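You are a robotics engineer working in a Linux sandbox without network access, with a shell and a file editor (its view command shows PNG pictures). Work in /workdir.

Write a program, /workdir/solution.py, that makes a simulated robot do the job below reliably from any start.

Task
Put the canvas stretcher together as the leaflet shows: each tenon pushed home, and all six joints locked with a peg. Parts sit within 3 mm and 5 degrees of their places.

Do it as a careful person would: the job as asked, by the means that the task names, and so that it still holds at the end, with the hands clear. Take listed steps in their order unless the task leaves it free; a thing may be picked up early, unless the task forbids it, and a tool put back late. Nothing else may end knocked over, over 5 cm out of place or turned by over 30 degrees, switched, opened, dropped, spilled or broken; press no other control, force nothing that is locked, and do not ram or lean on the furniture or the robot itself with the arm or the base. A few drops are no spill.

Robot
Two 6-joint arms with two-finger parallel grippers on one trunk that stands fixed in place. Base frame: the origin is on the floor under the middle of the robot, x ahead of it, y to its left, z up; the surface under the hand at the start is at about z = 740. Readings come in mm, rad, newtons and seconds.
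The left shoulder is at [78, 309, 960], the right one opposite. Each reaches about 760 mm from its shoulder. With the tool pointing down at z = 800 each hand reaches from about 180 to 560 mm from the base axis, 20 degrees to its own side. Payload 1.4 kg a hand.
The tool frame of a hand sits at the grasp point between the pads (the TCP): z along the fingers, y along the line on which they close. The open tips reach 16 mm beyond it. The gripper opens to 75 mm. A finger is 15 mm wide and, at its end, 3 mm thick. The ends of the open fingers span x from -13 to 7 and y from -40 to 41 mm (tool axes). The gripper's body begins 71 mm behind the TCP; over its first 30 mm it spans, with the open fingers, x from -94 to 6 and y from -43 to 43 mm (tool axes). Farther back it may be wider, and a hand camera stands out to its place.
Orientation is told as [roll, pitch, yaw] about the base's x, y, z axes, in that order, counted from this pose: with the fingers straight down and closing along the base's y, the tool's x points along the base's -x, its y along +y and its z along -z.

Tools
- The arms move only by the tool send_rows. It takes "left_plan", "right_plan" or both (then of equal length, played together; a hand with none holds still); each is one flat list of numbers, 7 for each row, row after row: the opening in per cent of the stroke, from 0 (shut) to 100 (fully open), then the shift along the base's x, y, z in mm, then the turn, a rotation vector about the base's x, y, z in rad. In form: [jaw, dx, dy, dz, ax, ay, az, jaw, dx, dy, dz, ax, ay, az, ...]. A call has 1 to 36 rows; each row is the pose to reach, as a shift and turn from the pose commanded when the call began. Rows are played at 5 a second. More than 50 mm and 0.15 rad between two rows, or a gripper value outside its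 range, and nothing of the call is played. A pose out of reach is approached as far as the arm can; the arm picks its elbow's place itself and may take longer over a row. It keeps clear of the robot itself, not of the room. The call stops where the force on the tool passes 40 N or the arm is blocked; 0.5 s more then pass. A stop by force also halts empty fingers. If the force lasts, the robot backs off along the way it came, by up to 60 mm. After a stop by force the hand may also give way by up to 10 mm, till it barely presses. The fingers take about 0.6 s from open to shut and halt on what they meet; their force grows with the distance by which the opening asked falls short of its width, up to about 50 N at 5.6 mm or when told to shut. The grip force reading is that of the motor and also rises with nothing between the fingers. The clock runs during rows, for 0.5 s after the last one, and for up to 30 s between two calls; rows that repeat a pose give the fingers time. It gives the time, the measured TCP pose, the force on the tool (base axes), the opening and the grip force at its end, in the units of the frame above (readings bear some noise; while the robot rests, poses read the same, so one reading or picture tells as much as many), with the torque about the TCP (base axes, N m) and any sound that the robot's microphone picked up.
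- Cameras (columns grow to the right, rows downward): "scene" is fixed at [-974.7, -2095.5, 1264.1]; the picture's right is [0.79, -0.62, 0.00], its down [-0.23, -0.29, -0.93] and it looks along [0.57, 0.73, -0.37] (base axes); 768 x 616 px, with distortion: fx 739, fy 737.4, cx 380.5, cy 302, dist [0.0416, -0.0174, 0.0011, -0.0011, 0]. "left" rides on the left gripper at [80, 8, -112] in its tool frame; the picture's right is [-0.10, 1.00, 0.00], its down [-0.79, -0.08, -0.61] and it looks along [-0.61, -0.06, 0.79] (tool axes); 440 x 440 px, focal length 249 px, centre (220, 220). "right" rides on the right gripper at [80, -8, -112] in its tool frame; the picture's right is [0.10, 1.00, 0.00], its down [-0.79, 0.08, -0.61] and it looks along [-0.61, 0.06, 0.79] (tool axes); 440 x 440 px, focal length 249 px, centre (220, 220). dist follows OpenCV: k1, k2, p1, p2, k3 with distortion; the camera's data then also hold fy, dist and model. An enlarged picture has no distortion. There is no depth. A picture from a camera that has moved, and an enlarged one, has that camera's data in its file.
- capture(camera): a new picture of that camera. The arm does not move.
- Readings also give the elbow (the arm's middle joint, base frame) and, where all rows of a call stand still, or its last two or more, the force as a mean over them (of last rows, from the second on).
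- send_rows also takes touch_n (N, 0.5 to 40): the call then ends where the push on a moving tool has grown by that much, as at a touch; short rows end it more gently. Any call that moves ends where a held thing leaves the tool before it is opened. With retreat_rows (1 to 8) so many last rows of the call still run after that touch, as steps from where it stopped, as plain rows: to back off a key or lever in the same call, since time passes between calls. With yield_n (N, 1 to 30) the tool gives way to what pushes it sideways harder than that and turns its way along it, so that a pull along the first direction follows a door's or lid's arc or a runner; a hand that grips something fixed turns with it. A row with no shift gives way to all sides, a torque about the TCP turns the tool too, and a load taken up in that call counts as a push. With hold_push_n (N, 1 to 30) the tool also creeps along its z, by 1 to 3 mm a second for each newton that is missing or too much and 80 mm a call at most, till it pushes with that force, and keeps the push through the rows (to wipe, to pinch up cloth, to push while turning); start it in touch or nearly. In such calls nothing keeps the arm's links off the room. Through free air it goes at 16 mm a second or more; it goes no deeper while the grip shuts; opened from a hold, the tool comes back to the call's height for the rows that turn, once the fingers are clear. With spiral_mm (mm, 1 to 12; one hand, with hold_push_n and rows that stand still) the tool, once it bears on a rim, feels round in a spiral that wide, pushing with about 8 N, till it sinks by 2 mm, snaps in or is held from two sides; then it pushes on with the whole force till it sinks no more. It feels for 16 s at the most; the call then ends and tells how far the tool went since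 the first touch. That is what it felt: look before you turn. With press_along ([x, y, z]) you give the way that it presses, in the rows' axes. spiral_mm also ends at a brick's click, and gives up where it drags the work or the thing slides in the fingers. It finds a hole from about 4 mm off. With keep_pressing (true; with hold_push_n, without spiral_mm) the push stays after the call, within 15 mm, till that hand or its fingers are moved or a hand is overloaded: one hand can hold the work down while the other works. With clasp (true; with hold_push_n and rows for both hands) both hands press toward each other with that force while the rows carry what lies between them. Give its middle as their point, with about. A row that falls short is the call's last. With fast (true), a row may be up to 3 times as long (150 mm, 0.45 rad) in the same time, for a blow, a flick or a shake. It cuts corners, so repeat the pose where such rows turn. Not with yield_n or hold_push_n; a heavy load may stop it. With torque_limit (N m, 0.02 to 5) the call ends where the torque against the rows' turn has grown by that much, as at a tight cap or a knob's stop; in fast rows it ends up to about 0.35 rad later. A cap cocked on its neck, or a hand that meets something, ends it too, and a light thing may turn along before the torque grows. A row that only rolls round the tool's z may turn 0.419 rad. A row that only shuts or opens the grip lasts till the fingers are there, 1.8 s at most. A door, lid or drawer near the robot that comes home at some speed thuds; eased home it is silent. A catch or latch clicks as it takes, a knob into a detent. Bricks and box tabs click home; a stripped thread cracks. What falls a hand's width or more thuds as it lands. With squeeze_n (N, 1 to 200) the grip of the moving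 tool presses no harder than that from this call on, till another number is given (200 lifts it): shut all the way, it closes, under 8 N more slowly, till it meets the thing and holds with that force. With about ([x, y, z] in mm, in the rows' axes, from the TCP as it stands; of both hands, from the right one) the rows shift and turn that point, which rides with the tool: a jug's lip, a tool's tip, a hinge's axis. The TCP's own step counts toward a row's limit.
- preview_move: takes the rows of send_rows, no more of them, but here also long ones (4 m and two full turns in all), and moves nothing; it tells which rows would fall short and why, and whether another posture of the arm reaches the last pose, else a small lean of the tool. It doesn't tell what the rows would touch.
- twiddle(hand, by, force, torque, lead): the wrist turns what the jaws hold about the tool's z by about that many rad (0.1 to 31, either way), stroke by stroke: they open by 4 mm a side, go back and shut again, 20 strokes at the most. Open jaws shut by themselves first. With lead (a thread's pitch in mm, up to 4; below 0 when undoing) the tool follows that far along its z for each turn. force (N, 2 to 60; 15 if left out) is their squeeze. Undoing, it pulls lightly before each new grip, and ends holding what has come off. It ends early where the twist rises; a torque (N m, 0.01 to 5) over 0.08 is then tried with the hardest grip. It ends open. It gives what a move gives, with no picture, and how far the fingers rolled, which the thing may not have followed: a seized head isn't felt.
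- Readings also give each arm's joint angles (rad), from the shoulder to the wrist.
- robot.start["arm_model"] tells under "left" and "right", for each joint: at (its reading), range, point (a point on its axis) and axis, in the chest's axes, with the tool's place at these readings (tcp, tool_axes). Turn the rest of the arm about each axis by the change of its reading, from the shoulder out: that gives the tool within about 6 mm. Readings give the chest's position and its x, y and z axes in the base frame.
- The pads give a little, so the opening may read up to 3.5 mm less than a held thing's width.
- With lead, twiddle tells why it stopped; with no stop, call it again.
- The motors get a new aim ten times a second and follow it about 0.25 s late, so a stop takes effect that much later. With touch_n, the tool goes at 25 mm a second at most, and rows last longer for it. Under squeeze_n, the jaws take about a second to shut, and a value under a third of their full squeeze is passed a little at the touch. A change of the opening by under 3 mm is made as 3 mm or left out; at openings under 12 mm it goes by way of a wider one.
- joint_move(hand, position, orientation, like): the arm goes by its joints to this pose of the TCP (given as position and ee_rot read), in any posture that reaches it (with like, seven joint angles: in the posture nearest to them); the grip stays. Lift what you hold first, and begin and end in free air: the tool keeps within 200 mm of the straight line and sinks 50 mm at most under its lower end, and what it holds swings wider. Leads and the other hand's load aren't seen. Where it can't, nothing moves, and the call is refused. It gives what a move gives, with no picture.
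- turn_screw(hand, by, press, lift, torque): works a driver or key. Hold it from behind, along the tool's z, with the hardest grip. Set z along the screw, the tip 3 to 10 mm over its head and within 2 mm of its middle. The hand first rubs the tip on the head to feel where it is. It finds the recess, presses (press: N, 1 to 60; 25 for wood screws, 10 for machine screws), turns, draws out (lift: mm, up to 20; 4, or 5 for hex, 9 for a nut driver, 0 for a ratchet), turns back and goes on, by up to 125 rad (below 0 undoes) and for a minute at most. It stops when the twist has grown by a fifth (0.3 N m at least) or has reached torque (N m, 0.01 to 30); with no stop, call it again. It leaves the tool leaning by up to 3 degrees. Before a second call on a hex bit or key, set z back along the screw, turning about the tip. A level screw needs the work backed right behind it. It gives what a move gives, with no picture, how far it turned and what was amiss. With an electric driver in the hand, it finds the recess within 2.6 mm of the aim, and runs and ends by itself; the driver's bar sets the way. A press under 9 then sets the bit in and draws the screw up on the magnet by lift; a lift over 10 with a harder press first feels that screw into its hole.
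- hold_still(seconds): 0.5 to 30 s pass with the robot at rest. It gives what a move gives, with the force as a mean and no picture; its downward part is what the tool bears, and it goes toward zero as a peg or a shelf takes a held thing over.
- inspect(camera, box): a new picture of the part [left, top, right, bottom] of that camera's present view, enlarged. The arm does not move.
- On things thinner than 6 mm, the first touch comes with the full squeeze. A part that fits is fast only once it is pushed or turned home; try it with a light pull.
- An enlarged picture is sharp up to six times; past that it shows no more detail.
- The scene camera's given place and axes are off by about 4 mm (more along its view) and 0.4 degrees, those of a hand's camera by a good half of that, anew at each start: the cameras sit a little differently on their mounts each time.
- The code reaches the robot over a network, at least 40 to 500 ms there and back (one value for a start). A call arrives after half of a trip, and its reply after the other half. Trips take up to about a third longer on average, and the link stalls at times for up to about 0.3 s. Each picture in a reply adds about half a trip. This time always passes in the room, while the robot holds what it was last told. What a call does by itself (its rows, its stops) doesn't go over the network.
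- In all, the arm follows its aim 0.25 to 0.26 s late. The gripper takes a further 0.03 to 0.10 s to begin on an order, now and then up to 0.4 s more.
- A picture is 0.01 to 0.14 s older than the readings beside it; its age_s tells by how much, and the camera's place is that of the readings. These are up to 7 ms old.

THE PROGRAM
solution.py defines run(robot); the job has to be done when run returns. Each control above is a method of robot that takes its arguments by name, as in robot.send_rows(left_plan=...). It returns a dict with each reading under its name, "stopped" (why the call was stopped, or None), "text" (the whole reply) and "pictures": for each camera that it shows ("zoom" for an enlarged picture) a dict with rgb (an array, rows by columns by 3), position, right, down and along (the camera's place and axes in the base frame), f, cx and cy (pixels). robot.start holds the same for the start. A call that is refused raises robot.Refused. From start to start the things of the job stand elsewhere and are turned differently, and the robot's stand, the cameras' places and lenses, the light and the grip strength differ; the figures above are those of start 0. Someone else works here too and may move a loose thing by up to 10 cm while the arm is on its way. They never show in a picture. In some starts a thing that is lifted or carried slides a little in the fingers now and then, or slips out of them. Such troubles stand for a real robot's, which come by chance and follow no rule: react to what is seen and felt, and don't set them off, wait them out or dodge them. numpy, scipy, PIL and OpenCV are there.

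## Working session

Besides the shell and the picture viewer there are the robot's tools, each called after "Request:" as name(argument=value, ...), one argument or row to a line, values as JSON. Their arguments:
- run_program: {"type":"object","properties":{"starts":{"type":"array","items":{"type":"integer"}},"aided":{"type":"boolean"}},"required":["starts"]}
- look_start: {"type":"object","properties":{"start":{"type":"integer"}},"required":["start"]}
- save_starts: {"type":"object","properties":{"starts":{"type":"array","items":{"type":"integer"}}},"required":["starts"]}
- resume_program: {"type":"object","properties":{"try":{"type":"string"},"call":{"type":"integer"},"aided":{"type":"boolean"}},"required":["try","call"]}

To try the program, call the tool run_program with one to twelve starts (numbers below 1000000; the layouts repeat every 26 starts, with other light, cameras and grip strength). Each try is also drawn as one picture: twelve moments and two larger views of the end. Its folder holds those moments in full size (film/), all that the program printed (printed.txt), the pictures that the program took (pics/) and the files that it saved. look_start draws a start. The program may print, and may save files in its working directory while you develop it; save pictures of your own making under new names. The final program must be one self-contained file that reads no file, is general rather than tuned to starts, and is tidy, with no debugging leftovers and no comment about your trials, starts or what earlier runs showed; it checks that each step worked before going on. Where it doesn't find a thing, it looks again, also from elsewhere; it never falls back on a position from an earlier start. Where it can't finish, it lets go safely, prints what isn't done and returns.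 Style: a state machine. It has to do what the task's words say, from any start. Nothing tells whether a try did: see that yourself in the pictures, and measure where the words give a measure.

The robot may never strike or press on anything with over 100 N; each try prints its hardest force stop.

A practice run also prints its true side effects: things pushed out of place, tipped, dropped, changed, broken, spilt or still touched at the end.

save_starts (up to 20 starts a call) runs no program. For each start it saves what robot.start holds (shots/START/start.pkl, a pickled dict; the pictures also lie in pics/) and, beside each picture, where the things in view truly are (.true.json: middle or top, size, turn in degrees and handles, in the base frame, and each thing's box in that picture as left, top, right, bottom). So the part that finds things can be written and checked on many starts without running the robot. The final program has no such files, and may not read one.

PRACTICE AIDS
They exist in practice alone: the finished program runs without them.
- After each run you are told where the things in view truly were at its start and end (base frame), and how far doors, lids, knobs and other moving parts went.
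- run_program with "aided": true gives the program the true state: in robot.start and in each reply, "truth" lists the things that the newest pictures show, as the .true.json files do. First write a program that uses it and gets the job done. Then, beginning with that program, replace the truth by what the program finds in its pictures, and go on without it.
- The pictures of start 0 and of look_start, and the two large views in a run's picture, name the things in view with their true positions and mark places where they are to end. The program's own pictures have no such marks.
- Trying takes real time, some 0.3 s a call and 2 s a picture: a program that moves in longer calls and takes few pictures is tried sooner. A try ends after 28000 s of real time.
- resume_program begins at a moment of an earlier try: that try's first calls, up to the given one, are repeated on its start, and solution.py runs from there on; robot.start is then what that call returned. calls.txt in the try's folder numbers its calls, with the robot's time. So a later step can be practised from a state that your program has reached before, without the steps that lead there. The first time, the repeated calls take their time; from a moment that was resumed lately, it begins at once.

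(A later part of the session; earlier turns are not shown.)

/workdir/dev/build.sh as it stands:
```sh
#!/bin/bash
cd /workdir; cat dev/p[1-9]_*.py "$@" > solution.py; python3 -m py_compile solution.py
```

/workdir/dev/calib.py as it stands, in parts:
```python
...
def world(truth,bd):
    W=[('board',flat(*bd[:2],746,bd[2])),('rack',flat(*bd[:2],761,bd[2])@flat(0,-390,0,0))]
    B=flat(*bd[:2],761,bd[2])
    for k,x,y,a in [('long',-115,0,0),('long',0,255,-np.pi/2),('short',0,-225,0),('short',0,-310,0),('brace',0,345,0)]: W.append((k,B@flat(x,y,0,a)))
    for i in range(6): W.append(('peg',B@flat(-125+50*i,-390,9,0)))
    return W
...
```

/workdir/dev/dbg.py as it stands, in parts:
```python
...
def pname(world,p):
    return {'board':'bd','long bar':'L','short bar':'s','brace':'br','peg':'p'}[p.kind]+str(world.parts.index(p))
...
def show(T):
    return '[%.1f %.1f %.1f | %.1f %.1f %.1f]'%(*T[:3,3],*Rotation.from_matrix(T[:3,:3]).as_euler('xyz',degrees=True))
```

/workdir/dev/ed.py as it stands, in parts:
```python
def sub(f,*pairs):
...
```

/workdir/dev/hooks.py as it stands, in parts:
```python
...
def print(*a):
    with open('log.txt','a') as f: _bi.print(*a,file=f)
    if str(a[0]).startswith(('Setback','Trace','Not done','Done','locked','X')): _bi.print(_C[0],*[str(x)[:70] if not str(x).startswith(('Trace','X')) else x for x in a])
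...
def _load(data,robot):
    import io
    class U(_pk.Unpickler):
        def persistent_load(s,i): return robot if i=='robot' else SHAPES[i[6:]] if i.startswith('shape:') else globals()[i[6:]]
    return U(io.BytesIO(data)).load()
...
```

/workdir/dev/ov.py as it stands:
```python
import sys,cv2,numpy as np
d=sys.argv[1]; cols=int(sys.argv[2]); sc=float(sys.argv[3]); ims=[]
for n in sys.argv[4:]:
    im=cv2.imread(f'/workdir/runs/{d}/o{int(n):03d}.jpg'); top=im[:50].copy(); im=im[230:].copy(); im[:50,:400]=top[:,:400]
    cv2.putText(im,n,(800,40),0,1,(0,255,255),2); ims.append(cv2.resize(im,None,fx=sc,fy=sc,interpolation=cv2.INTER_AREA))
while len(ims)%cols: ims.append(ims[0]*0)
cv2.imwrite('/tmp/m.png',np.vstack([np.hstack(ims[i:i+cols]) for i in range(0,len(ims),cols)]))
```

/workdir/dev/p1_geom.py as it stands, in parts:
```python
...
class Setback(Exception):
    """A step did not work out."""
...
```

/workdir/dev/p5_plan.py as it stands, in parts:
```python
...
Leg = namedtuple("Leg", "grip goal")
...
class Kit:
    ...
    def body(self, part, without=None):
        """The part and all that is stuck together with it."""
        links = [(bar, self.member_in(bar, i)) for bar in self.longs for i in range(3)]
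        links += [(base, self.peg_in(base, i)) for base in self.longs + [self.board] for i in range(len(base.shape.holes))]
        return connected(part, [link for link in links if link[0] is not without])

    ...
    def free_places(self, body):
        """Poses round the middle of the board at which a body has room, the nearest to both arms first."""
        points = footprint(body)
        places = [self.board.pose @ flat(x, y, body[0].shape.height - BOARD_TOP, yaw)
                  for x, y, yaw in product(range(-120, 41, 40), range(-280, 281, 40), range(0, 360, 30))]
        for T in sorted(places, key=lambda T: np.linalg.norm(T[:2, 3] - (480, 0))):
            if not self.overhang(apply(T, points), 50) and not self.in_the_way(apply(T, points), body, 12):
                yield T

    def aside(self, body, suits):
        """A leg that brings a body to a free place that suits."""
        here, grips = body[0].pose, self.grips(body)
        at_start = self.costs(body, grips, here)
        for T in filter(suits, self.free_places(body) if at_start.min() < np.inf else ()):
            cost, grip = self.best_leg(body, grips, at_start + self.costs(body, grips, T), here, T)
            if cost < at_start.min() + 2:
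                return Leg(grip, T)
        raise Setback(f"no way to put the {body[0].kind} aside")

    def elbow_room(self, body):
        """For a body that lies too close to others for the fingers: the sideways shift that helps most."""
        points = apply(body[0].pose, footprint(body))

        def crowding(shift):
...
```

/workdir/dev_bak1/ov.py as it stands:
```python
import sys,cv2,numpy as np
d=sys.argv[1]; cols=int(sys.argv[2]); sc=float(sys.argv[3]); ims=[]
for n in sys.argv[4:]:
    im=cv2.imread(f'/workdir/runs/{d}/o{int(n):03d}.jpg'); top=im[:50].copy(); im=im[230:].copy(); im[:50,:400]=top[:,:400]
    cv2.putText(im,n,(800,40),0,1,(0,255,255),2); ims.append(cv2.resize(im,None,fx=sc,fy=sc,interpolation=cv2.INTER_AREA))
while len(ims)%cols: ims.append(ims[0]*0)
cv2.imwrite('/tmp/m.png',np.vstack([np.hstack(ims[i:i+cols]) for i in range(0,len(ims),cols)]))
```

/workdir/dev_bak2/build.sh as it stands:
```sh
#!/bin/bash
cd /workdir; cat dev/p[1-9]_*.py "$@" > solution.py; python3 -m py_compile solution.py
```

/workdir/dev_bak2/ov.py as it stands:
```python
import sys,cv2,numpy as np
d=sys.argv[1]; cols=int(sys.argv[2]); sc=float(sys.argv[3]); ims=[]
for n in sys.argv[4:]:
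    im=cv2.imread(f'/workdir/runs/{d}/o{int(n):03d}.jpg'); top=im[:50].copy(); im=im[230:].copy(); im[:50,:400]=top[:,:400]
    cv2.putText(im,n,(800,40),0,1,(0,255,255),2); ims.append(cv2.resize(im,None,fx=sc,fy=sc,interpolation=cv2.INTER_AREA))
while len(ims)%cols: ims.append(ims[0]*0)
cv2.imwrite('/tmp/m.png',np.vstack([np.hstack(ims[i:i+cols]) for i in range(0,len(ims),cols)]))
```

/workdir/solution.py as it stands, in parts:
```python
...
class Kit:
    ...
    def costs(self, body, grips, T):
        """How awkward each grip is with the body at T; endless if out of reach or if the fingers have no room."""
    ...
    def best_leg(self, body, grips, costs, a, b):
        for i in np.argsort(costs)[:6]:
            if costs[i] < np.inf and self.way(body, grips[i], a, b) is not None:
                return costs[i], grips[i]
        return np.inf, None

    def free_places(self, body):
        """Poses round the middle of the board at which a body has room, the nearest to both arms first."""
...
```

```bash
cd /workdir; cat dev/p7_job.py; cat dev/hooks.py dev/dbg.py dev/x6.py
```

```text
# ---------------------------------------------------------------- the job

# x, y, z, yaw and tilt of the left hand, round by round; the right hand mirrors them
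ROUNDS = (((430, 330, 920, 0, 0), (450, 170, 915, -10, 5), (440, 10, 900, -25, 12)),
          ((500, 260, 910, 15, 10), (510, 90, 900, -15, 20), (400, 420, 940, -20, 8)),
          ((300, 480, 930, 10, 0), (280, 260, 930, -10, 0), (300, 60, 930, -40, 0), (520, 480, 910, 10, 15)))
HOME_WITHIN = 1.3
FOUND = 0.1
MAX_SETBACKS = 10                   # in a row, with no joint locked in between
MAX_STATES = 300


class Job:
    """The state machine: each state does one thing and returns the next state."""

    def __init__(self, robot):
        self.robot, self.hands = robot, Hands(robot)
        self.world, self.kit = self.hands.world, self.hands.kit
        self.first = self.second = None         # the long bars, in the order of the leaflet
        self.seams = {}                         # the gaps measured since parts were last joined, by long bar and mortise
        self.tries = Counter()                  # by joint, peg or lost part
        self.setbacks, self.inspected = 0, False

    def run(self):
        state = self.survey
        for _ in range(MAX_STATES):
            try:
                state = state()
            except (Setback, self.robot.Refused) as setback:
                print("Setback:", setback)
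                self.setbacks += 1
                state = self.recover if self.setbacks < MAX_SETBACKS else None
            if state is None:
                break
        self.finish()

    # -------- finding things

    def lost(self):
        """The units that are lost, the one last touched first."""
        return sorted((unit for unit in self.kit.units() if unit[0].lost), key=lambda unit: unit[0] not in self.hands.handled)

    def search(self, arm):
        """Takes a picture and looks in it for all that is lost. Returns the edges that are left over."""
        world, kit, picture = self.world, self.kit, self.hands.look(arm)
        if kit.board.lost and world.find_flat(arm, picture, [kit.board]):
            for index, peg in enumerate(kit.pegs):
                world.pin(peg, kit.board, index)
        if kit.board.lost:
            return None
        for unit in self.lost():
            if unit[0].kind != "peg":
                world.find_flat(arm, picture, unit)
        left_over = StrayEdges(picture, arm.camera, world.edges.pixels[world.good])
        for spot in world.peg_spots(arm, picture):
            pegs = [peg for peg, *others in self.lost() if peg.kind == "peg"]
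            if pegs:
                nearest = min(pegs, key=lambda peg: np.linalg.norm(peg.place - spot))
                world.find_peg(arm, arm.picture(spot, 3.5), nearest, spot)
        return left_over

    def survey(self):
        """Looks all over the bench."""
        for views in ROUNDS:
            for arm in self.hands.arms:
                self.hands.park(arm.other)
                for x, y, z, yaw, tilt in views:
                    arm.travel(hand_pose((x, y * arm.sign, z), yaw * arm.sign, tilt), jaw=FULL_GAP)
                    self.search(arm)
            if not self.lost():
                return self.choose
        raise Setback("not found: " + ", ".join(unit[0].kind for unit in self.lost()))

    def seek(self, unit):
        """Looks from three sides at where a unit was last; it may have fallen onto something."""
        part, views = unit[0], []
        self.tries[part] += 1
        for yaw in (0, -50, 50):
            views.append(self.search(self.hands.view(part.place, OVERVIEW, yaw + 15 * (self.tries[part] % 3 - 1))))
            if not part.lost:
                return self.choose
        for doubt in (25, 45, 70) if part.kind != "peg" else ():
            T, score = self.world.find_fallen(unit, views, doubt)
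            if score > FOUND:
                self.world.put(unit, T, spread(2, 1, 1.5, 1.5))
                return self.choose
        return self.survey

    # -------- choosing the step

    def choose(self):
        """Picks the first step of the leaflet that is not done."""
        kit, work_place = self.kit, self.kit.work_place()
        for unit in self.lost():
            return partial(self.seek, unit) if unit[0].seen else self.survey
        for part, *_ in kit.units():
            kit.tighten(part)
        for part, *_ in sorted(kit.units(), key=lambda unit: -unit[0].place[2]):
            if part.kind == "peg":
                if part.pose[2, 0] < -0.7:
                    return partial(self.topple, [part])
            elif distance(part.pose, part.level) > 5:
                return partial(self.topple if part.pose[2, 2] < 0.96 else self.rescue, kit.body(part))
        self.first, self.second = sorted(kit.longs, key=lambda bar: (
            -sum(((bar, i) in kit.locks) + (kit.member_in(bar, i) is not None) for i in range(3)),
            distance(bar.pose, work_place)))
        for bar in (self.first, self.second):
            empty = [index for index in (0, 2, 1) if kit.member_in(bar, index) is None]
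            unlocked = [index for index in (2, 1, 0) if (bar, index) not in kit.locks]
            if not unlocked:
                continue
            for index in unlocked:
                if index not in empty and kit.peg_in(bar, index):
                    return partial(self.check_peg, bar, index)
            if bar is self.second and len(empty) == 3:
                return self.bring_together
            if empty and distance(bar.pose, work_place) > (15 if len(empty) == 3 else 45):
                return partial(self.lay, bar, [work_place])
            if empty:
                return partial(self.bring_member, bar, empty[0])
            for joint in [(bar, index) for index in unlocked]:
                if joint not in self.seams:
                    return partial(self.check_seam, *joint)
                if self.seams[joint] > min(HOME_WITHIN + 0.4 * max(0, self.tries[joint] - 1), 2.5):
                    return partial(self.fit, kit.member_in(*joint), *joint)
            return partial(self.lock, bar, unlocked[0])
        return None if self.inspected else self.inspect

    # -------- moving things

    def move(self, body, leg):
        self.hands.carry(body, leg)
        self.hands.set_down(leg.grip.arm, body[0], leg.goal)
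        return self.choose

    def topple(self, body):
        """Sweeps across what leans or stands on edge, so that it falls flat."""
        part = body[0]
        floor = apply(part.pose, part.shape.points)[:, 2].min()
        middle, way = np.r_[part.place[:2], floor + 23], part.pose[:3, 2] * (1, 1, 0)
        way /= np.linalg.norm(way)
        if part.pose[2, 2] < 0.3 and way @ (self.kit.board.place - middle) < 0:
            way = -way
        self.hands.rake(body, middle - 32 * way, middle + 35 * way, 0)
        return self.choose

    def freeing(self, body):
        """The state that draws a bar away from its neighbours, if they leave the fingers no room."""
        kit, part = self.kit, body[0]
        if part.kind == "peg" or kit.costs(body, kit.grips(body), part.pose).min() < np.inf:
            return None
        return partial(self.drag, body, kit.elbow_room(body))

    def drag(self, body, shift):
        top = apply(body[0].pose, UP * 9)
        self.hands.rake(body, top, top + shift, 7)
        return self.choose

    def rescue(self, body):
        """Has a body that does not lie flat on the board laid in a free place."""
        return self.freeing(body) or partial(self.move, body, self.kit.aside(body, lambda T: True))

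    def clearing(self, body, goal):
        """The state that clears away what lies where a body is to go, if anything does."""
        taken = apply(goal, footprint(body))
        for part in self.kit.in_the_way(taken, body + self.kit.body(self.kit.board), 6):
            blocker = self.kit.body(part)
            tree, points = cKDTree(taken), footprint(blocker)
            return self.freeing(blocker) or partial(
                self.move, blocker, self.kit.aside(blocker, lambda T: tree.query(apply(T, points))[0].min() > 30))
        return None

    def lay(self, part, goals):
        body = self.kit.body(part)
        return self.clearing(body, goals[0]) or self.freeing(body) or partial(self.move, body, self.kit.route(body, goals))

    # -------- the steps of the leaflet

    def bring_member(self, bar, index):
        """Has a member laid in front of its mortise."""
        kit = self.kit
        goals = [seat(bar.pose, index, STAND_OFF) @ flat(yaw=yaw) for yaw in (0, 180)]
        loose = [member for member in (kit.members[2:] if index == 1 else kit.members[:2]) if bar not in kit.body(member)]
        member = min(loose, key=lambda member: min(distance(member.pose, T, 20) for T in goals))
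        if kit.gap(member, bar, index) < STAND_OFF + 15:
            return partial(self.fit, member, bar, index)
        return partial(self.lay, member, goals)

    def bring_together(self):
        """Has the half frame turned round, and the second long bar laid in front of its tenons."""
        kit, brace, bar = self.kit, self.kit.members[2], self.second
        waiting = seat(flat(), 1, STAND_OFF) @ flat(yaw=180) @ facing(brace, self.first)
        if distance(brace.pose, kit.work_place() @ waiting) > 30:
            return partial(self.lay, brace, [kit.work_place() @ waiting])
        if kit.gap(brace, bar, 1) > STAND_OFF + 15:
            return partial(self.lay, bar, [brace.pose @ inverse(waiting)])
        return partial(self.fit, brace, bar, 1)

    def fit(self, member, bar, index):
        self.seams.clear()
        self.hands.join(member, bar, index)
        self.tries[bar, index] += 1
        return partial(self.check_seam, bar, index)

    def check_seam(self, bar, index):
        if self.kit.member_in(bar, index) is not None:
            arm = self.hands.view(bar.hole(index), CLOSE_UP, yaw_of(bar.pose) % 180 - 90)
            self.seams[bar, index] = self.hands.measure_seam(arm, bar, index)
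        return self.choose

    def lock(self, bar, index):
        """Sets a peg into a joint; one that lies where it can't be picked up for that is laid elsewhere first."""
        kit, hands, peg = self.kit, self.hands, self.kit.next_peg(index)
        grips = kit.peg_grips(peg, bar.hole(index))
        arm = hands.take_peg(peg, grips)
        if arm is None and peg.standing:
            raise Setback("no arm reaches both a peg and its hole")
        if arm is None:
            return partial(self.move, [peg], kit.aside([peg], lambda T: kit.costs([peg], grips, T).min() < 3))
        hands.lift_peg(arm, peg)
        return self.pegged(hands.insert_peg(arm, peg, bar, index), bar, index)

    def pegged(self, went_in, bar, index):
        if not went_in:
            self.seams[bar, index] = np.inf     # the member is to get another push
            raise Setback("a peg does not go in")
        return self.choose

    def check_peg(self, bar, index):
        peg = self.kit.peg_in(bar, index)
        height = self.hands.measure_peg(self.hands.view(bar.hole(index), CLOSE_UP), peg, bar, index)
        if height > min(HOME_WITHIN + 0.5 * self.tries[peg], 2.6):
            return partial(self.press_peg, peg, bar, index)
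        self.kit.lock(bar, index)
        self.setbacks = 0
        return self.choose

    def press_peg(self, peg, bar, index):
        self.tries[peg] += 1
        arm = self.hands.take_peg(peg, self.kit.peg_grips(peg, peg.place))
        if arm is None:
            raise Setback("a peg that stands out is out of reach")
        goal = shifted(arm.pose, bar.hole(index) - peg.place)
        return self.pegged(self.hands.drive_peg(arm, peg, bar, index, goal), bar, index)

    def inspect(self):
        """Has the pegs of the first long bar checked once more, since they have been carried about."""
        for index in range(3):
            del self.kit.locks[max(self.kit.longs, key=lambda bar: bar.place[0]), index]
        self.inspected = True
        return self.choose

    # -------- setbacks and the end

    def recover(self):
        """Frees both hands, the empty one first."""
        for arm in sorted(self.hands.arms, key=lambda arm: len(arm.held)):
            self.hands.free(arm)
        return self.choose

    def finish(self):
        for arm in self.hands.arms:
            self.hands.free(arm)
            self.hands.park(arm)
        print("locked", len(self.kit.locks))


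def run(robot):
    Job(robot).run()

import pickle as _pk, traceback as _tb, inspect as _ins
_C=[0]; _T=[0.0]; _PICS=True; _TRUTH={}
import builtins as _bi
def print(*a):
    with open('log.txt','a') as f: _bi.print(*a,file=f)
    if str(a[0]).startswith(('Setback','Trace','Not done','Done','locked','X')): _bi.print(_C[0],*[str(x)[:70] if not str(x).startswith(('Trace','X')) else x for x in a])
class _Rob:
    def __init__(s,r): s._r=r; s.start=r.start; s.Refused=r.Refused
    def __getattr__(s,n):
        if n.startswith('_'): raise AttributeError(n)
        f=getattr(s._r,n)
        def g(**k):
            _C[0]+=1; r=f(**k); _T[0]=r.get('time',_T[0])
            if r.get('truth'): _TRUTH['last']=r['truth']
            if r.get('stopped'): print('   STOP',r['stopped'])
            elif 'short' in r['text']: print('   TEXT',[l for l in r['text'].splitlines() if 'short' in l])
            return r
        return g
class _P(_pk.Pickler):
    def persistent_id(s,o):
        if isinstance(o,_Rob): return 'robot'
        if isinstance(o,Shape): return 'shape:'+[k for k in SHAPES if SHAPES[k] is o][0]
        if isinstance(o,type) and globals().get(o.__name__) is o and o.__module__==Part.__module__: return 'class:'+o.__name__
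def _load(data,robot):
    import io
    class U(_pk.Unpickler):
        def persistent_load(s,i): return robot if i=='robot' else SHAPES[i[6:]] if i.startswith('shape:') else globals()[i[6:]]
    return U(io.BytesIO(data)).load()
_STATE=None
def _caller():
    return '<'.join(f.function for f in _ins.stack(0)[2:6] if f.function not in ('w','<lambda>','run','_sv','_tk','servo','_l'))
_look=Hands.look
def _l(s,arm,needed=(),centre=None,zoom=1.0):
    pics=[]; op=arm.picture
    arm.picture=lambda *a: pics.append(op(*a)) or pics[-1]
    try: return _look(s,arm,needed,centre,zoom)
    finally:
        del arm.picture
        if pics:
            tag=arm.side[0].upper()+' '+_caller()
            n=list(needed); ALWAYS[:]=n; _N[0]+=1
            if _PICS: cv2.imwrite('o%03d.jpg'%_N[0],cv2.putText(draw(pics[0],s.world),tag,(5,40),0,0.8,(0,255,0),2)[...,::-1],[1,85])
            print(' ',_N[0],tag,sights(s.world),*(['rel',show(inverse(n[0].pose)@n[1].pose),'F',arm.force] if len(n)==2 else []))
Hands.look=_l
_sort=Hands.sort_out
def _so(s,arm,pic):
    _sort(s,arm,pic); print('   SORTED OUT, lost:',[pname(s.world,p) for p in s.world.parts if p.lost])
Hands.sort_out=_so
_servo=Hands.servo
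def _sv(s,arm,goal,*a,**k):
    r=_servo(s,arm,goal,*a,**k); m=step_between(arm.pose,goal()); (r or print('        servo failed',m[:3],np.degrees(m[3:]),'sag',arm.sag[:3])); return r
Hands.servo=_sv
def _wrap(name):
    f=getattr(Job,name)
    def w(s,*a):
        d=[]
        for x in a:
            if isinstance(x,Part): d.append(pname(s.world,x)+show(x.pose))
            elif isinstance(x,Leg): d.append('%s hold %s -> %s'%(x.grip.arm.side,show(x.grip.hold),show(x.goal)))
            elif isinstance(x,list) and isinstance(x[0],np.ndarray): d.append(show(x[0]))
            elif isinstance(x,list): d.append(pname(s.world,x[0])+'+%d'%(len(x)-1)+show(x[0].pose))
            elif isinstance(x,np.ndarray) and x.ndim==2: d.append(show(x))
            else: d.append(str(x))
        if name=='choose':
            with open('state%04d.pkl'%_C[0],'wb') as _f: _P(_f).dump((s,_N[0],_C[0],s.world.arms[0].robot.start['pictures']['left']['f'],s.world.arms[0].robot.start['pictures']['right']['f']))
            for b in s.kit.longs:
                g=[s.kit.member_in(b,i) for i in range(3)]
                if any(g): d.append(pname(s.world,b)+show(b.pose)+' gaps '+' '.join('%.1f'%s.kit.gap(m,b,i) if m else '-' for i,m in enumerate(g))+' pegs '+' '.join('%.1f'%(s.kit.peg_in(b,i).place[2]-b.hole(i)[2]) if s.kit.peg_in(b,i) else '-' for i in range(3)))
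        print('== call %d t %.0f %s'%(_C[0],_T[0],name),*d)
        return f(s,*((a) if name!='choose' else ()))
    setattr(Job,name,w)
for _n in ('survey','choose','move','lay','fit','lock','finish','recover','check_seam','check_peg','press_peg','inspect','seek','topple','drag','rescue'):
    if hasattr(Job,_n): _wrap(_n)
_ms=Hands.measure_seam
def _m(s,arm,bar,i):
    g=_ms(s,arm,bar,i); print('     seam %.1f believed %.1f'%(g,s.kit.gap(s.kit.member_in(bar,i),bar,i))); return g
Hands.measure_seam=_m
_mp=Hands.measure_peg
def _m2(s,*a):
    g=_mp(s,*a); print('     peg height %.1f'%g); return g
Hands.measure_peg=_m2
_ff=World.find_fallen
def _f2(s,parts,views,doubt):
    T,sc=_ff(s,parts,views,doubt); print('     fallen',pname(s,parts[0]),doubt,show(T),'%.3f'%sc); return T,sc
World.find_fallen=_f2
_fi=World.find
def _f3(s,arm,pic,parts,*a):
    r=_fi(s,arm,pic,parts,*a)
    if r: print('     found',pname(s,parts[0]),show(parts[0].pose),'%d %.2f'%s.sight(parts))
    return r
World.find=_f3
_ch=Hands.check_hold
def _c(s,arm,part):
    T=part.T; _ch(s,arm,part); m=step_between(T,part.T)
    if np.linalg.norm(m[:3])>1.5 or np.linalg.norm(m[3:5])>0.03: print('     SLID',pname(s.world,part),m[:3],np.degrees(m[3:]),arm.gap)
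Hands.check_hold=_c
_take=Hands.take
def _tk(s,grip,body,*a):
    print('     take',pname(s.world,body[0]),grip.arm.side,show(grip.hold)); _take(s,grip,body,*a); print('     gap',grip.arm.gap,'in hand',show(inverse(body[0].T)))
Hands.take=_tk
def run(robot):
    try:
        rb=_Rob(robot)
        if _STATE is None: return Job(rb).run()
        import base64,zlib
        job,_N[0],_C[0],fl,fr=_load(zlib.decompress(base64.b64decode(_STATE)),rb)
        rb.start=dict(pictures={'left':dict(f=fl,rgb=np.zeros((440,440,3))),'right':dict(f=fr,rgb=np.zeros((440,440,3)))})
        fresh=Job.survey; first=[1]
        def sv(s): return s.choose if first and first.pop() else fresh(s)
        Job.survey=sv
        if '_tweak' in globals(): _tweak(job)
        job.run()
    except Exception: print(_tb.format_exc())

np.set_printoptions(precision=2, suppress=True, linewidth=170)
_N=[0]; ALWAYS=[]
def draw(pic,world,sc=2):
    ed=world.edges
    im=cv2.resize(pic.rgb,None,fx=sc,fy=sc,interpolation=cv2.INTER_CUBIC).copy()
    col=[(0,255,0),(0,0,255),(255,255,0),(0,255,255),(255,0,255)]
    for uv,t,ok,m,n in zip(ed.pixels,ed.sort,world.good,ed.miss,ed.normal):
        p=((uv-m*n+.5)*sc-.5).round().astype(int); c=col[t] if ok else (255,0,0)
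        cv2.circle(im,tuple(map(int,p)),1,c,-1)
    return np.ascontiguousarray(im[::-1,::-1])
def pname(world,p):
    return {'board':'bd','long bar':'L','short bar':'s','brace':'br','peg':'p'}[p.kind]+str(world.parts.index(p))
def sights(world):
    out=[]
    for p in world.parts:
        a,b=world.sight([p]); c,d=world.sight([p],world.edges.across)
        if a>8 and (b<0.8 or (c>5 and d<0.6) or p in ALWAYS): out.append('%s:%d/%.2f(%d/%.1f)'%(pname(world,p),a,b,c,d))
    return ' '.join(out)
def dump(pic,world,tag='',folder='.'):
    im=draw(pic,world); _N[0]+=1
    cv2.putText(im,tag,(5,40),0,0.8,(0,255,0),2)
    cv2.imwrite(folder+'/o%03d.jpg'%_N[0],im[...,::-1],[1,85])
    print('  pic',_N[0],tag,sights(world))
def show(T):
    return '[%.1f %.1f %.1f | %.1f %.1f %.1f]'%(*T[:3,3],*Rotation.from_matrix(T[:3,:3]).as_euler('xyz',degrees=True))

# drop experiment: bars
_rng=None; _left=[5]; _k=[0]
_choose=Job.choose
NAMES={'long bar':'long stretcher bar','short bar':'short stretcher bar','brace':'narrow cross brace','peg':'locking peg'}
def _truth(job,part):
    th=_TRUTH.get('last') or []
    th=th['things'] if isinstance(th,dict) else th
    bd=[t for t in th if 'board' in t['name']]
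    off=np.r_[job.kit.board.place[:2]-np.array(bd[0]['centre'][:2]),0] if bd else np.zeros(3)
    c=[t for t in th if t['name']==NAMES[part.kind]]
    if not c: return None
    t=min(c,key=lambda t:np.linalg.norm(np.array(t['centre'])+off-part.place))
    return (np.array(t['centre'])+off).round(1).tolist(),t['yaw'],t['tilt'],t['foot_top_z']
_ff2=World.find_fallen; _JOB=[None]
def _f4(s,parts,views,doubt):
    if doubt==25:
        _k[0]+=1
        with open('fallen%d.pkl'%_k[0],'wb') as f: _P(f).dump((s,parts,views,_TRUTH.get('last')))
        print('X fallen%d'%_k[0],'truth',_truth(_JOB[0],parts[0]))
    T,sc=_ff2(s,parts,views,doubt); print('X   est',doubt,show(T),'%.3f'%sc); return T,sc
World.find_fallen=_f4
def _drop(s):
    global _rng
    kit,hands=s.kit,s.hands
    if _rng is None: _rng=np.random.default_rng(int(abs(s.robot.start['left_position'][0]*1000+s.robot.start['left_ft_force'][0]*100)))
    bars=kit.longs+kit.members
    for _ in range(200):
        part=bars[_rng.choice(5,p=[.12,.13,.22,.23,.3])]; other=bars[_rng.integers(5)]; mode=_rng.choice(['along','cross','edge'],p=[.55,.33,.12])
        if other is part: continue
        if mode=='along': goal=other.pose@flat(_rng.uniform(-40,40),_rng.uniform(-42,42),0,_rng.normal(0,6))
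        elif mode=='cross': goal=other.pose@flat(_rng.uniform(-70,70),0,0,_rng.uniform(20,160))@flat(_rng.uniform(-100,100))
        else: goal=kit.board.pose@flat(_rng.uniform(-185,-140),_rng.uniform(-200,200),9,90+_rng.normal(0,15))
        if kit.overhang(apply(goal,footprint([part])),100): continue
        grips=kit.grips([part]); c=kit.costs([part],grips,part.pose)
        if c.min()==np.inf: return s.freeing([part])
        for g in (goal,goal@flat(yaw=180)):
            cost,grip=kit.best_leg([part],grips,c+np.array([gr.arm.strain(shifted(g@gr.hold,UP*50)) for gr in grips]),part.pose,g)
            if cost<3: break
        else: continue
        _left[0]-=1
        print('X drop',pname(s.world,part),mode,pname(s.world,other),show(g))
        hands.carry([part],Leg(grip,g)); arm=grip.arm
        d=_rng.normal(size=3)*[1,1,0]; d*=15/np.linalg.norm(d)
        arm.move(shifted(arm.pose,-d)); arm.jaw=75
        arm.play([shifted(arm.aim,d*k*0.7) for k in (1,2,3)])
        s.world.lay_flat([part]); part.lost=True; arm.sag=np.zeros(6)
        hands.withdraw(arm,25)
        return s.choose
def _ch2(s):
    _JOB[0]=s
    n=_choose(s); f=getattr(n,'func',n)
    if s.hands.handled: print('X  state',pname(s.world,s.hands.handled[0]),'lost' if s.hands.handled[0].lost else show(s.hands.handled[0].pose),'' if s.hands.handled[0].lost else _truth(s,s.hands.handled[0]))
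    if s.lost() or any(distance(p.pose,p.level)>5 for p in s.kit.longs+s.kit.members): return n
    if not s.hands.handled:
        A=min(s.kit.longs,key=lambda b:abs(b.place[1])); print('X drag from',show(A.pose))
        return partial(s.drag,[A],28*A.pose[:3,1]*np.sign(A.pose[0,1]))
    if _left[0]<=0: return None
    return partial(_drop,s)
Job.choose=_ch2
MAX_SETBACKS=3; MAX_STATES=70
```

```bash
cd /workdir; cat runs/029_start5/log.txt | head -60; python3 dev/ov.py 029_start5 3 0.55 7 8 9 10 11 12
```

```text
== call 0 t 0 survey
  1 R search<survey 
     found bd0 [541.8 90.8 752.0 | 0.0 0.0 -0.7] 199 0.84
     found s3 [537.0 -129.3 761.0 | -0.0 -0.0 0.8] 60 0.99
     found s4 [537.7 -216.1 761.0 | 0.0 0.0 179.9] 63 0.96
  2 R search<survey 
     found L1 [427.9 93.6 761.0 | 0.0 0.0 -91.1] 63 1.00
  3 R search<survey 
  4 L search<survey 
     found L2 [555.0 343.7 761.0 | 0.0 0.0 178.4] 95 1.00
     found br5 [557.7 434.3 761.0 | 0.0 0.0 -1.8] 42 0.92
  5 L search<survey 
  6 L search<survey 
== call 14 t 48 choose
X drag from [434.2 89.7 761.0 | -0.0 0.0 -91.6]
== call 14 t 48 drag L1+0[434.2 89.7 761.0 | -0.0 0.0 -91.6] [27.99 -0.79 -0.  ]
  7 L rake<drag 
  8 L rake<drag 
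== call 21 t 67 choose
X  state L1 lost 
== call 21 t 67 seek L1+0[448.4 89.4 761.0 | 0.0 0.0 -91.7]
  9 L search<seek 
     found L1 [437.4 89.2 761.0 | 0.0 -0.0 -91.5] 187 1.00
== call 23 t 72 choose
X  state L1 [437.4 89.2 761.0 | 0.0 -0.0 -91.5] ([438.1, 90.9, 761.0], -92.0, 0, [752.0, 770.0])
X drop s4 edge s3 [402.4 -24.1 761.0 | 0.0 -0.0 -90.4]
     take s4 right [0.0 0.0 10.5 | 180.0 22.0 -0.0]
  10 R take<carry<_drop s4:96/1.00(14/1.0)
   SORTED OUT, lost: ['s4']
  11 R take 
Setback: the short bar is not where it was
== call 28 t 87 recover
== call 29 t 90 choose
X  state L1 [437.1 89.1 761.0 | 0.0 -0.0 -91.6] ([437.8, 90.8, 761.0], -92.0, 0, [752.0, 770.0])
== call 29 t 90 seek s4+0[540.1 -223.1 761.0 | 0.0 -0.0 178.3]
  12 R search<seek 
     found s4 [480.7 -191.8 761.0 | 0.0 0.0 178.0] 98 1.00
== call 31 t 92 choose
X  state L1 [437.1 89.1 761.0 | 0.0 -0.0 -91.6] ([437.7, 90.8, 761.0], -92.0, 0, [752.0, 770.0])
X drop L2 edge s3 [403.8 -46.2 761.0 | -0.0 0.0 97.0]
     take L2 left [0.0 0.0 10.5 | 180.0 22.0 -0.0]
  13 L take<carry<_drop L2:103/1.00(15/1.0)
  14 L take L2:111/1.00(16/1.0)
  15 L take L2:112/1.00(16/1.0)
  16 L take<carry<_drop L2:85/1.00(16/1.0)
     gap 39.4 in hand [-0.2 -0.1 11.2 | 179.7 22.0 -0.3]
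  17 L check_hold<_c<carry<_drop L2:78/1.00(16/1.0)
  18 L check_hold<_c<carry<_drop L2:29/1.00(16/1.0)
== call 47 t 129 choose
X  state L2 lost 
== call 47 t 129 seek L2+0[390.6 -46.4 761.0 | 0.0 0.0 97.3]
   SORTED OUT, lost: ['L2']
  19 L search<seek L1:116/0.57(18/0.4) s3:41/0.62(20/0.5)
   SORTED OUT, lost: ['L1', 'L2', 's3']
  20 L search<seek s4:53/0.74(11/1.0)
  21 R search<seek s4:33/0.60(5/1.0)
X fallen1 truth ([415.4, -40.5, 779.0], 98.0, 0, [770.0, 788.0])
     fallen L2 25 [416.7 -42.5 779.4 | -0.8 -0.0 98.4] 0.498
X   est 25 [416.7 -42.5 779.4 | -0.8 -0.0 98.4] 0.498
== call 54 t 158 choose
```

View /tmp/m.png

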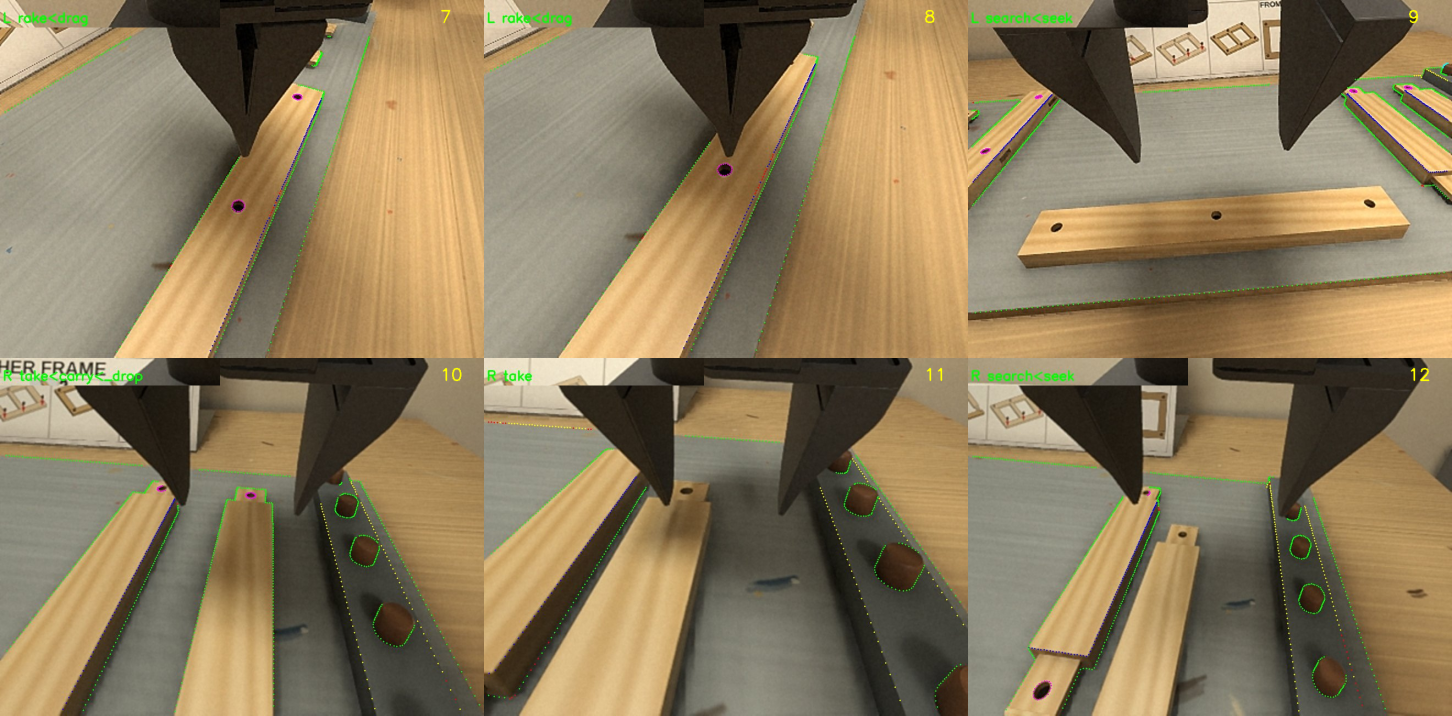

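```bash
cd /workdir; sed -n 14,24p runs/029_start5/calls.txt | cut -c1-260; echo; sed -n 14,26p runs/029_start7/calls.txt | cut -c1-260; ls runs/029_start5 | head -30; grep -n "drag\|rake" runs/029_start7/log.txt; sed -n 60,200p runs/029_start5/log.txt | grep -v "^  *[0-9]* [LR] "
```

```text
14 48.1 s capture
15 52.1 s send_rows
16 52.5 s capture
17 56.8 s send_rows
18 57.2 s capture
19 64.2 s send_rows
20 65.9 s send_rows
21 67.3 s send_rows
22 71.8 s send_rows
23 72.2 s capture
24 78.8 s send_rows

14 50.8 s capture
15 56.9 s send_rows
16 57.4 s capture
17 62.0 s send_rows
18 62.5 s capture
19 69.8 s send_rows
20 72.0 s send_rows
21 73.6 s send_rows
22 77.9 s send_rows
23 78.4 s capture
24 85.8 s send_rows
25 86.3 s capture
26 90.9 s send_rows
calls.txt
fallen1.pkl
fallen2.pkl
fallen3.pkl
film
film.png
log.txt
o001.jpg
o002.jpg
o003.jpg
o004.jpg
o005.jpg
o006.jpg
o007.jpg
o008.jpg
o009.jpg
o010.jpg
o011.jpg
o012.jpg
o013.jpg
o014.jpg
o015.jpg
o016.jpg
o017.jpg
o018.jpg
o019.jpg
o020.jpg
o021.jpg
o022.jpg
o023.jpg
15:X drag from [454.9 39.6 761.0 | -0.0 -0.0 -92.6]
16:== call 14 t 50 drag L1+0[454.9 39.6 761.0 | -0.0 -0.0 -92.6] [27.97 -1.27 -0.  ]
17:  7 L rake<drag 
18:  8 L rake<drag 
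== call 54 t 158 choose
X  state L2 [416.7 -42.5 779.4 | -0.8 -0.0 98.4] ([415.4, -40.5, 779.0], 98.0, 0, [770.0, 788.0])
== call 54 t 158 seek L1+0[436.3 86.5 761.0 | -0.0 -0.0 -91.8]
     found L1 [436.5 90.1 761.0 | 0.0 0.0 -91.6] 102 1.00
== call 56 t 172 choose
X  state L2 [416.2 -41.5 779.5 | -0.1 -0.6 99.1] ([415.9, -40.9, 779.0], 98.0, 0, [770.0, 788.0])
== call 56 t 172 seek s3+0[541.9 -138.8 761.0 | 0.0 -0.0 -1.6]
     found s3 [541.8 -138.9 761.0 | 0.0 0.0 -1.6] 92 1.00
== call 58 t 179 choose
X  state L2 [415.8 -41.9 779.6 | -0.0 -0.1 98.8] ([415.7, -40.6, 779.0], 98.0, 0, [770.0, 788.0])
== call 58 t 179 rescue L2+0[415.8 -41.9 779.6 | -0.0 -0.1 98.8]
== call 58 t 179 move L2+0[415.8 -41.9 779.6 | -0.0 -0.1 98.8] left hold [0.0 0.0 10.5 | 180.0 22.0 -0.0] -> [506.6 47.6 761.0 | -0.0 0.0 88.4]
     take L2 left [0.0 0.0 10.5 | 180.0 22.0 -0.0]
     gap 39.4 in hand [-0.0 -0.5 13.2 | -179.8 21.8 0.1]
== call 78 t 223 choose
X  state L2 [508.1 45.6 761.0 | 0.0 -0.0 88.6] ([508.9, 46.2, 761.0], 88.0, 0, [752.0, 770.0])
X drop L2 along s3 [508.5 -141.6 761.0 | 0.0 -0.0 -1.6]
     take L2 right [-0.0 0.0 10.5 | 180.0 34.0 180.0]
     gap 39.6 in hand [0.6 -0.8 9.9 | 179.7 33.8 179.8]
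== call 94 t 264 choose
X  state L2 lost 
== call 94 t 264 seek L2+0[494.0 -135.9 761.0 | 0.0 0.0 -0.3]
   SORTED OUT, lost: ['L2', 's3']
X fallen2 truth ([520.9, -128.7, 779.0], -2.0, 0, [770.0, 788.0])
     fallen L2 25 [521.9 -128.8 779.3 | 0.1 -0.1 -1.5] 0.486
X   est 25 [521.9 -128.8 779.3 | 0.1 -0.1 -1.5] 0.486
== call 100 t 288 choose
X  state L2 [521.9 -128.8 779.3 | 0.1 -0.1 -1.5] ([520.9, -128.7, 779.0], -2.0, 0, [770.0, 788.0])
== call 100 t 288 seek s3+0[542.2 -138.7 761.0 | 0.0 -0.0 -1.7]
     found s3 [541.8 -138.3 761.0 | 0.0 0.0 178.4] 47 1.00
== call 102 t 300 choose
X  state L2 [521.9 -128.9 779.4 | 0.6 -0.0 -1.4] ([520.9, -128.4, 779.0], -2.0, 0, [770.0, 788.0])
== call 102 t 300 rescue L2+0[521.9 -128.9 779.4 | 0.6 -0.0 -1.4]
== call 102 t 300 move L2+0[521.9 -128.9 779.4 | 0.6 -0.0 -1.4] right hold [0.0 0.0 10.5 | 180.0 34.0 180.0] -> [507.7 47.8 761.0 | -0.0 0.0 88.3]
     take L2 right [0.0 0.0 10.5 | 180.0 34.0 180.0]
     gap 39.6 in hand [0.2 -0.7 11.6 | -179.9 34.3 180.0]
== call 121 t 340 choose
X  state L2 [509.2 49.2 761.0 | -0.0 0.0 88.4] ([511.3, 50.2, 761.0], 88.0, 0, [752.0, 770.0])
X drop s3 cross s4 [509.3 -217.8 761.0 | -0.0 0.0 140.4]
     take s3 right [-30.0 0.0 10.5 | 180.0 22.0 -0.0]
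     gap 39.2 in hand [-30.9 0.7 9.8 | -179.8 21.7 -0.2]
== call 136 t 370 choose
X  state s3 lost 
== call 136 t 370 seek s3+0[519.2 -201.6 761.0 | 0.0 0.0 141.0]
X fallen3 truth ([494.7, -223.7, 779.0], -127.0, 0, [770.0, 788.0])
     fallen s3 25 [495.5 -223.3 779.1 | -0.4 -0.1 143.3] 0.304
X   est 25 [495.5 -223.3 779.1 | -0.4 -0.1 143.3] 0.304
== call 142 t 388 choose
X  state s3 [495.5 -223.3 779.1 | -0.4 -0.1 143.3] ([494.7, -223.7, 779.0], -127.0, 0, [770.0, 788.0])
== call 142 t 388 rescue s3+0[495.5 -223.3 779.1 | -0.4 -0.1 143.3]
Setback: no way to put the short bar aside
== call 142 t 388 recover
== call 142 t 388 choose
X  state s3 [495.5 -223.3 779.1 | -0.4 -0.1 143.3] ([494.7, -223.7, 779.0], -127.0, 0, [770.0, 788.0])
== call 142 t 388 rescue s3+0[495.5 -223.3 779.1 | -0.4 -0.1 143.3]
Setback: no way to put the short bar aside
== call 142 t 388 finish
locked 0
```

```bash
cd /workdir; dev/build.sh dev/dbg.py dev/hooks.py; cat > /tmp/an.py <<'E'
import sys,pickle,os
sys.path.insert(0,'/workdir'); os.chdir('/tmp')
import solution as S
from solution import *
class R: 
    start={}; Refused=Exception
job,*_=S._load(open('/workdir/runs/029_start5/state0142.pkl','rb').read(),R())
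kit=job.kit
for p in job.world.parts: print(pname(job.world,p),show(p.pose),p.lost)
part=job.world.parts[3]; body=[part]
grips=kit.grips(body); c=kit.costs(body,grips,part.pose)
for g,cc in zip(grips,c):
    if cc<np.inf: print(g.arm.side,show(g.hold),cc)
n=0
for T in kit.free_places(body):
    n+=1
    cs=c+kit.costs(body,grips,T)
    if cs.min()<np.inf: print(show(T),cs.min(),kit.best_leg(body,grips,cs,part.pose,T)[0])
    if n>40: break
E
python3 /tmp/an.py | head -90
```

```text
<sys>:0: UserWarning: Gimbal lock detected. Setting third angle to zero since it is not possible to uniquely determine all angles.
```

```bash
cd /workdir; cat /tmp/log.txt | tail -70
```

```text
bd0 [548.7 86.3 752.0 | -0.0 -0.0 -1.7] False
L1 [436.5 89.4 761.0 | -0.0 0.0 -91.7] False
L2 [510.2 49.7 761.0 | -0.0 0.0 88.6] False
s3 [495.5 -223.3 779.1 | -0.4 -0.1 143.3] False
s4 [479.8 -192.3 761.0 | -0.0 0.0 178.2] False
br5 [558.6 430.3 761.0 | -0.0 0.0 -1.2] False
p6 [411.9 -300.3 770.0 | -1.6 -90.0 0.0] False
p7 [462.2 -301.6 770.0 | -1.6 -90.0 0.0] False
p8 [512.3 -303.0 770.0 | -1.6 -90.0 0.0] False
p9 [562.7 -304.1 770.0 | -1.6 -90.0 0.0] False
p10 [613.1 -306.3 770.0 | -1.6 -90.0 0.0] False
p11 [663.5 -307.7 770.0 | -1.6 -90.0 0.0] False
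right [-50.0 0.0 10.5 | 180.0 10.0 -0.0] 1.2797703441807555
right [-50.0 0.0 10.5 | 180.0 16.0 -0.0] 1.1
right [-50.0 0.0 10.5 | 180.0 22.0 -0.0] 1.05
right [-50.0 0.0 10.5 | 180.0 28.0 -0.0] 1.2000000000000002
right [-50.0 0.0 10.5 | 180.0 34.0 -0.0] 1.35
right [-50.0 0.0 10.5 | 180.0 40.0 -0.0] 1.5000000000000002
right [-30.0 0.0 10.5 | 180.0 10.0 -0.0] 0.9166666666666667
right [-30.0 0.0 10.5 | 180.0 16.0 -0.0] 0.7666666666666666
right [-30.0 0.0 10.5 | 180.0 22.0 -0.0] 0.7166666666666668
right [-30.0 0.0 10.5 | 180.0 28.0 -0.0] 0.8666666666666667
right [-30.0 0.0 10.5 | 180.0 34.0 -0.0] 1.0166666666666666
right [-30.0 0.0 10.5 | 180.0 40.0 -0.0] 1.1666666666666667
right [-15.0 0.0 10.5 | 180.0 10.0 -0.0] 0.6666666666666667
right [-15.0 0.0 10.5 | 180.0 16.0 -0.0] 0.5166666666666666
right [-15.0 0.0 10.5 | 180.0 22.0 -0.0] 0.4666666666666667
right [-15.0 0.0 10.5 | 180.0 28.0 -0.0] 0.6166666666666667
right [-15.0 0.0 10.5 | 180.0 34.0 -0.0] 0.7666666666666666
right [-15.0 0.0 10.5 | 180.0 40.0 -0.0] 0.9166666666666667
right [0.0 0.0 10.5 | 180.0 10.0 -0.0] 0.4166666666666667
right [0.0 0.0 10.5 | 180.0 16.0 -0.0] 0.2666666666666667
right [0.0 0.0 10.5 | 180.0 22.0 -0.0] 0.21666666666666667
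right [0.0 0.0 10.5 | 180.0 28.0 -0.0] 0.3666666666666667
right [0.0 0.0 10.5 | 180.0 34.0 -0.0] 0.5166666666666666
right [0.0 0.0 10.5 | 180.0 40.0 -0.0] 0.6666666666666667
right [15.0 0.0 10.5 | 180.0 10.0 -0.0] 0.6666666666666667
right [15.0 0.0 10.5 | 180.0 16.0 -0.0] 0.5166666666666666
right [15.0 0.0 10.5 | 180.0 22.0 -0.0] 0.4666666666666667
right [15.0 0.0 10.5 | 180.0 28.0 -0.0] 0.6166666666666667
right [15.0 0.0 10.5 | 180.0 34.0 -0.0] 0.7666666666666666
right [15.0 0.0 10.5 | 180.0 40.0 -0.0] 0.9166666666666667
right [30.0 0.0 10.5 | 180.0 10.0 -0.0] 0.9166666666666667
right [30.0 0.0 10.5 | 180.0 16.0 -0.0] 0.7666666666666666
right [30.0 0.0 10.5 | 180.0 22.0 -0.0] 0.7166666666666668
right [30.0 0.0 10.5 | 180.0 28.0 -0.0] 0.8666666666666667
right [30.0 0.0 10.5 | 180.0 34.0 -0.0] 1.0166666666666666
right [30.0 0.0 10.5 | 180.0 40.0 -0.0] 1.1666666666666667
right [50.0 0.0 10.5 | 180.0 10.0 -0.0] 1.2500000000000002
right [50.0 0.0 10.5 | 180.0 16.0 -0.0] 1.1
right [50.0 0.0 10.5 | 180.0 22.0 -0.0] 1.05
right [50.0 0.0 10.5 | 180.0 28.0 -0.0] 1.2000000000000002
right [50.0 0.0 10.5 | 180.0 34.0 -0.0] 1.35
right [50.0 0.0 10.5 | 180.0 40.0 -0.0] 1.5000000000000002
left [50.0 0.0 10.5 | 180.0 40.0 -0.0] 2.194975600679112
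[592.2 205.1 761.0 | 0.0 0.0 118.3] 3.694975600679112 3.694975600679112
[553.4 246.3 761.0 | 0.0 0.0 118.3] 3.694975600679112 3.694975600679112
[553.4 246.3 761.0 | 0.0 0.0 148.3] 3.694975600679112 3.694975600679112
[593.4 245.1 761.0 | 0.0 0.0 118.3] 3.694975600679112 3.694975600679112
[593.4 245.1 761.0 | 0.0 0.0 148.3] 3.694975600679112 3.694975600679112
[593.4 245.1 761.0 | 0.0 0.0 178.3] 3.694975600679112 3.694975600679112
[474.7 288.6 761.0 | 0.0 0.0 148.3] 3.694975600679112 3.694975600679112
[474.7 288.6 761.0 | 0.0 0.0 178.3] 3.7011984916293095 3.7011984916293095
[514.6 287.4 761.0 | 0.0 0.0 148.3] 3.694975600679112 3.694975600679112
[514.6 287.4 761.0 | 0.0 0.0 178.3] 3.694975600679112 3.694975600679112
[554.6 286.3 761.0 | 0.0 0.0 118.3] 3.694975600679112 3.694975600679112
[554.6 286.3 761.0 | 0.0 0.0 148.3] 3.694975600679112 3.694975600679112
```

```bash
cd /workdir; cat dev/ed.py; nproc; free -g | head -2; python3 - <<'E'
import sys; sys.path.insert(0,'dev')
from ed import sub
sub('dev/p5_plan.py','''        here, grips = body[0].pose, self.grips(body)
        at_start = self.costs(body, grips, here)
        for T in filter(suits, self.free_places(body) if at_start.min() < np.inf else ()):
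            cost, grip = self.best_leg(body, grips, at_start + self.costs(body, grips, T), here, T)
            if cost < at_start.min() + 2:
                return Leg(grip, T)
        raise Setback(f"no way to put the {body[0].kind} aside")
''','''        here, grips = body[0].pose, self.grips(body)
        at_start, least, leg = self.costs(body, grips, here), np.inf, None
        for T in filter(suits, self.free_places(body) if at_start.min() < np.inf else ()):
            cost, grip = self.best_leg(body, grips, at_start + self.costs(body, grips, T), here, T)
            if cost < least - 0.2:
                least, leg = cost, Leg(grip, T)
            if least < at_start.min() + 2:
                break
        if leg is None:
            raise Setback(f"no way to put the {body[0].kind} aside")
        return leg
''')
sub('dev/p5_plan.py','product(range(-120, 41, 40), range(-280','product(range(-120, 81, 40), range(-280')
E
```

```text
def sub(f,*pairs):
    f='/workdir/dev/'+f; s=open(f).read()
    for a,b in pairs:
        if isinstance(a,tuple):
            i=s.index(a[0]); j=s.index(a[1],i) if a[1] else len(s); s=s[:i]+b+s[j:]
        else:
            assert s.count(a)==1,(f,a,s.count(a)); s=s.replace(a,b)
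    open(f,'w').write(s)
2
               total        used        free      shared  buff/cache   available
Mem:               3           0           3           0           0           3Traceback (most recent call last):
  File "<stdin>", line 3, in <module>
  File "/workdir/dev/ed.py", line 2, in sub
    f='/workdir/dev/'+f; s=open(f).read()
                           ~~~~^^^
FileNotFoundError: [Errno 2] No such file or directory: '/workdir/dev/dev/p5_plan.py'
```

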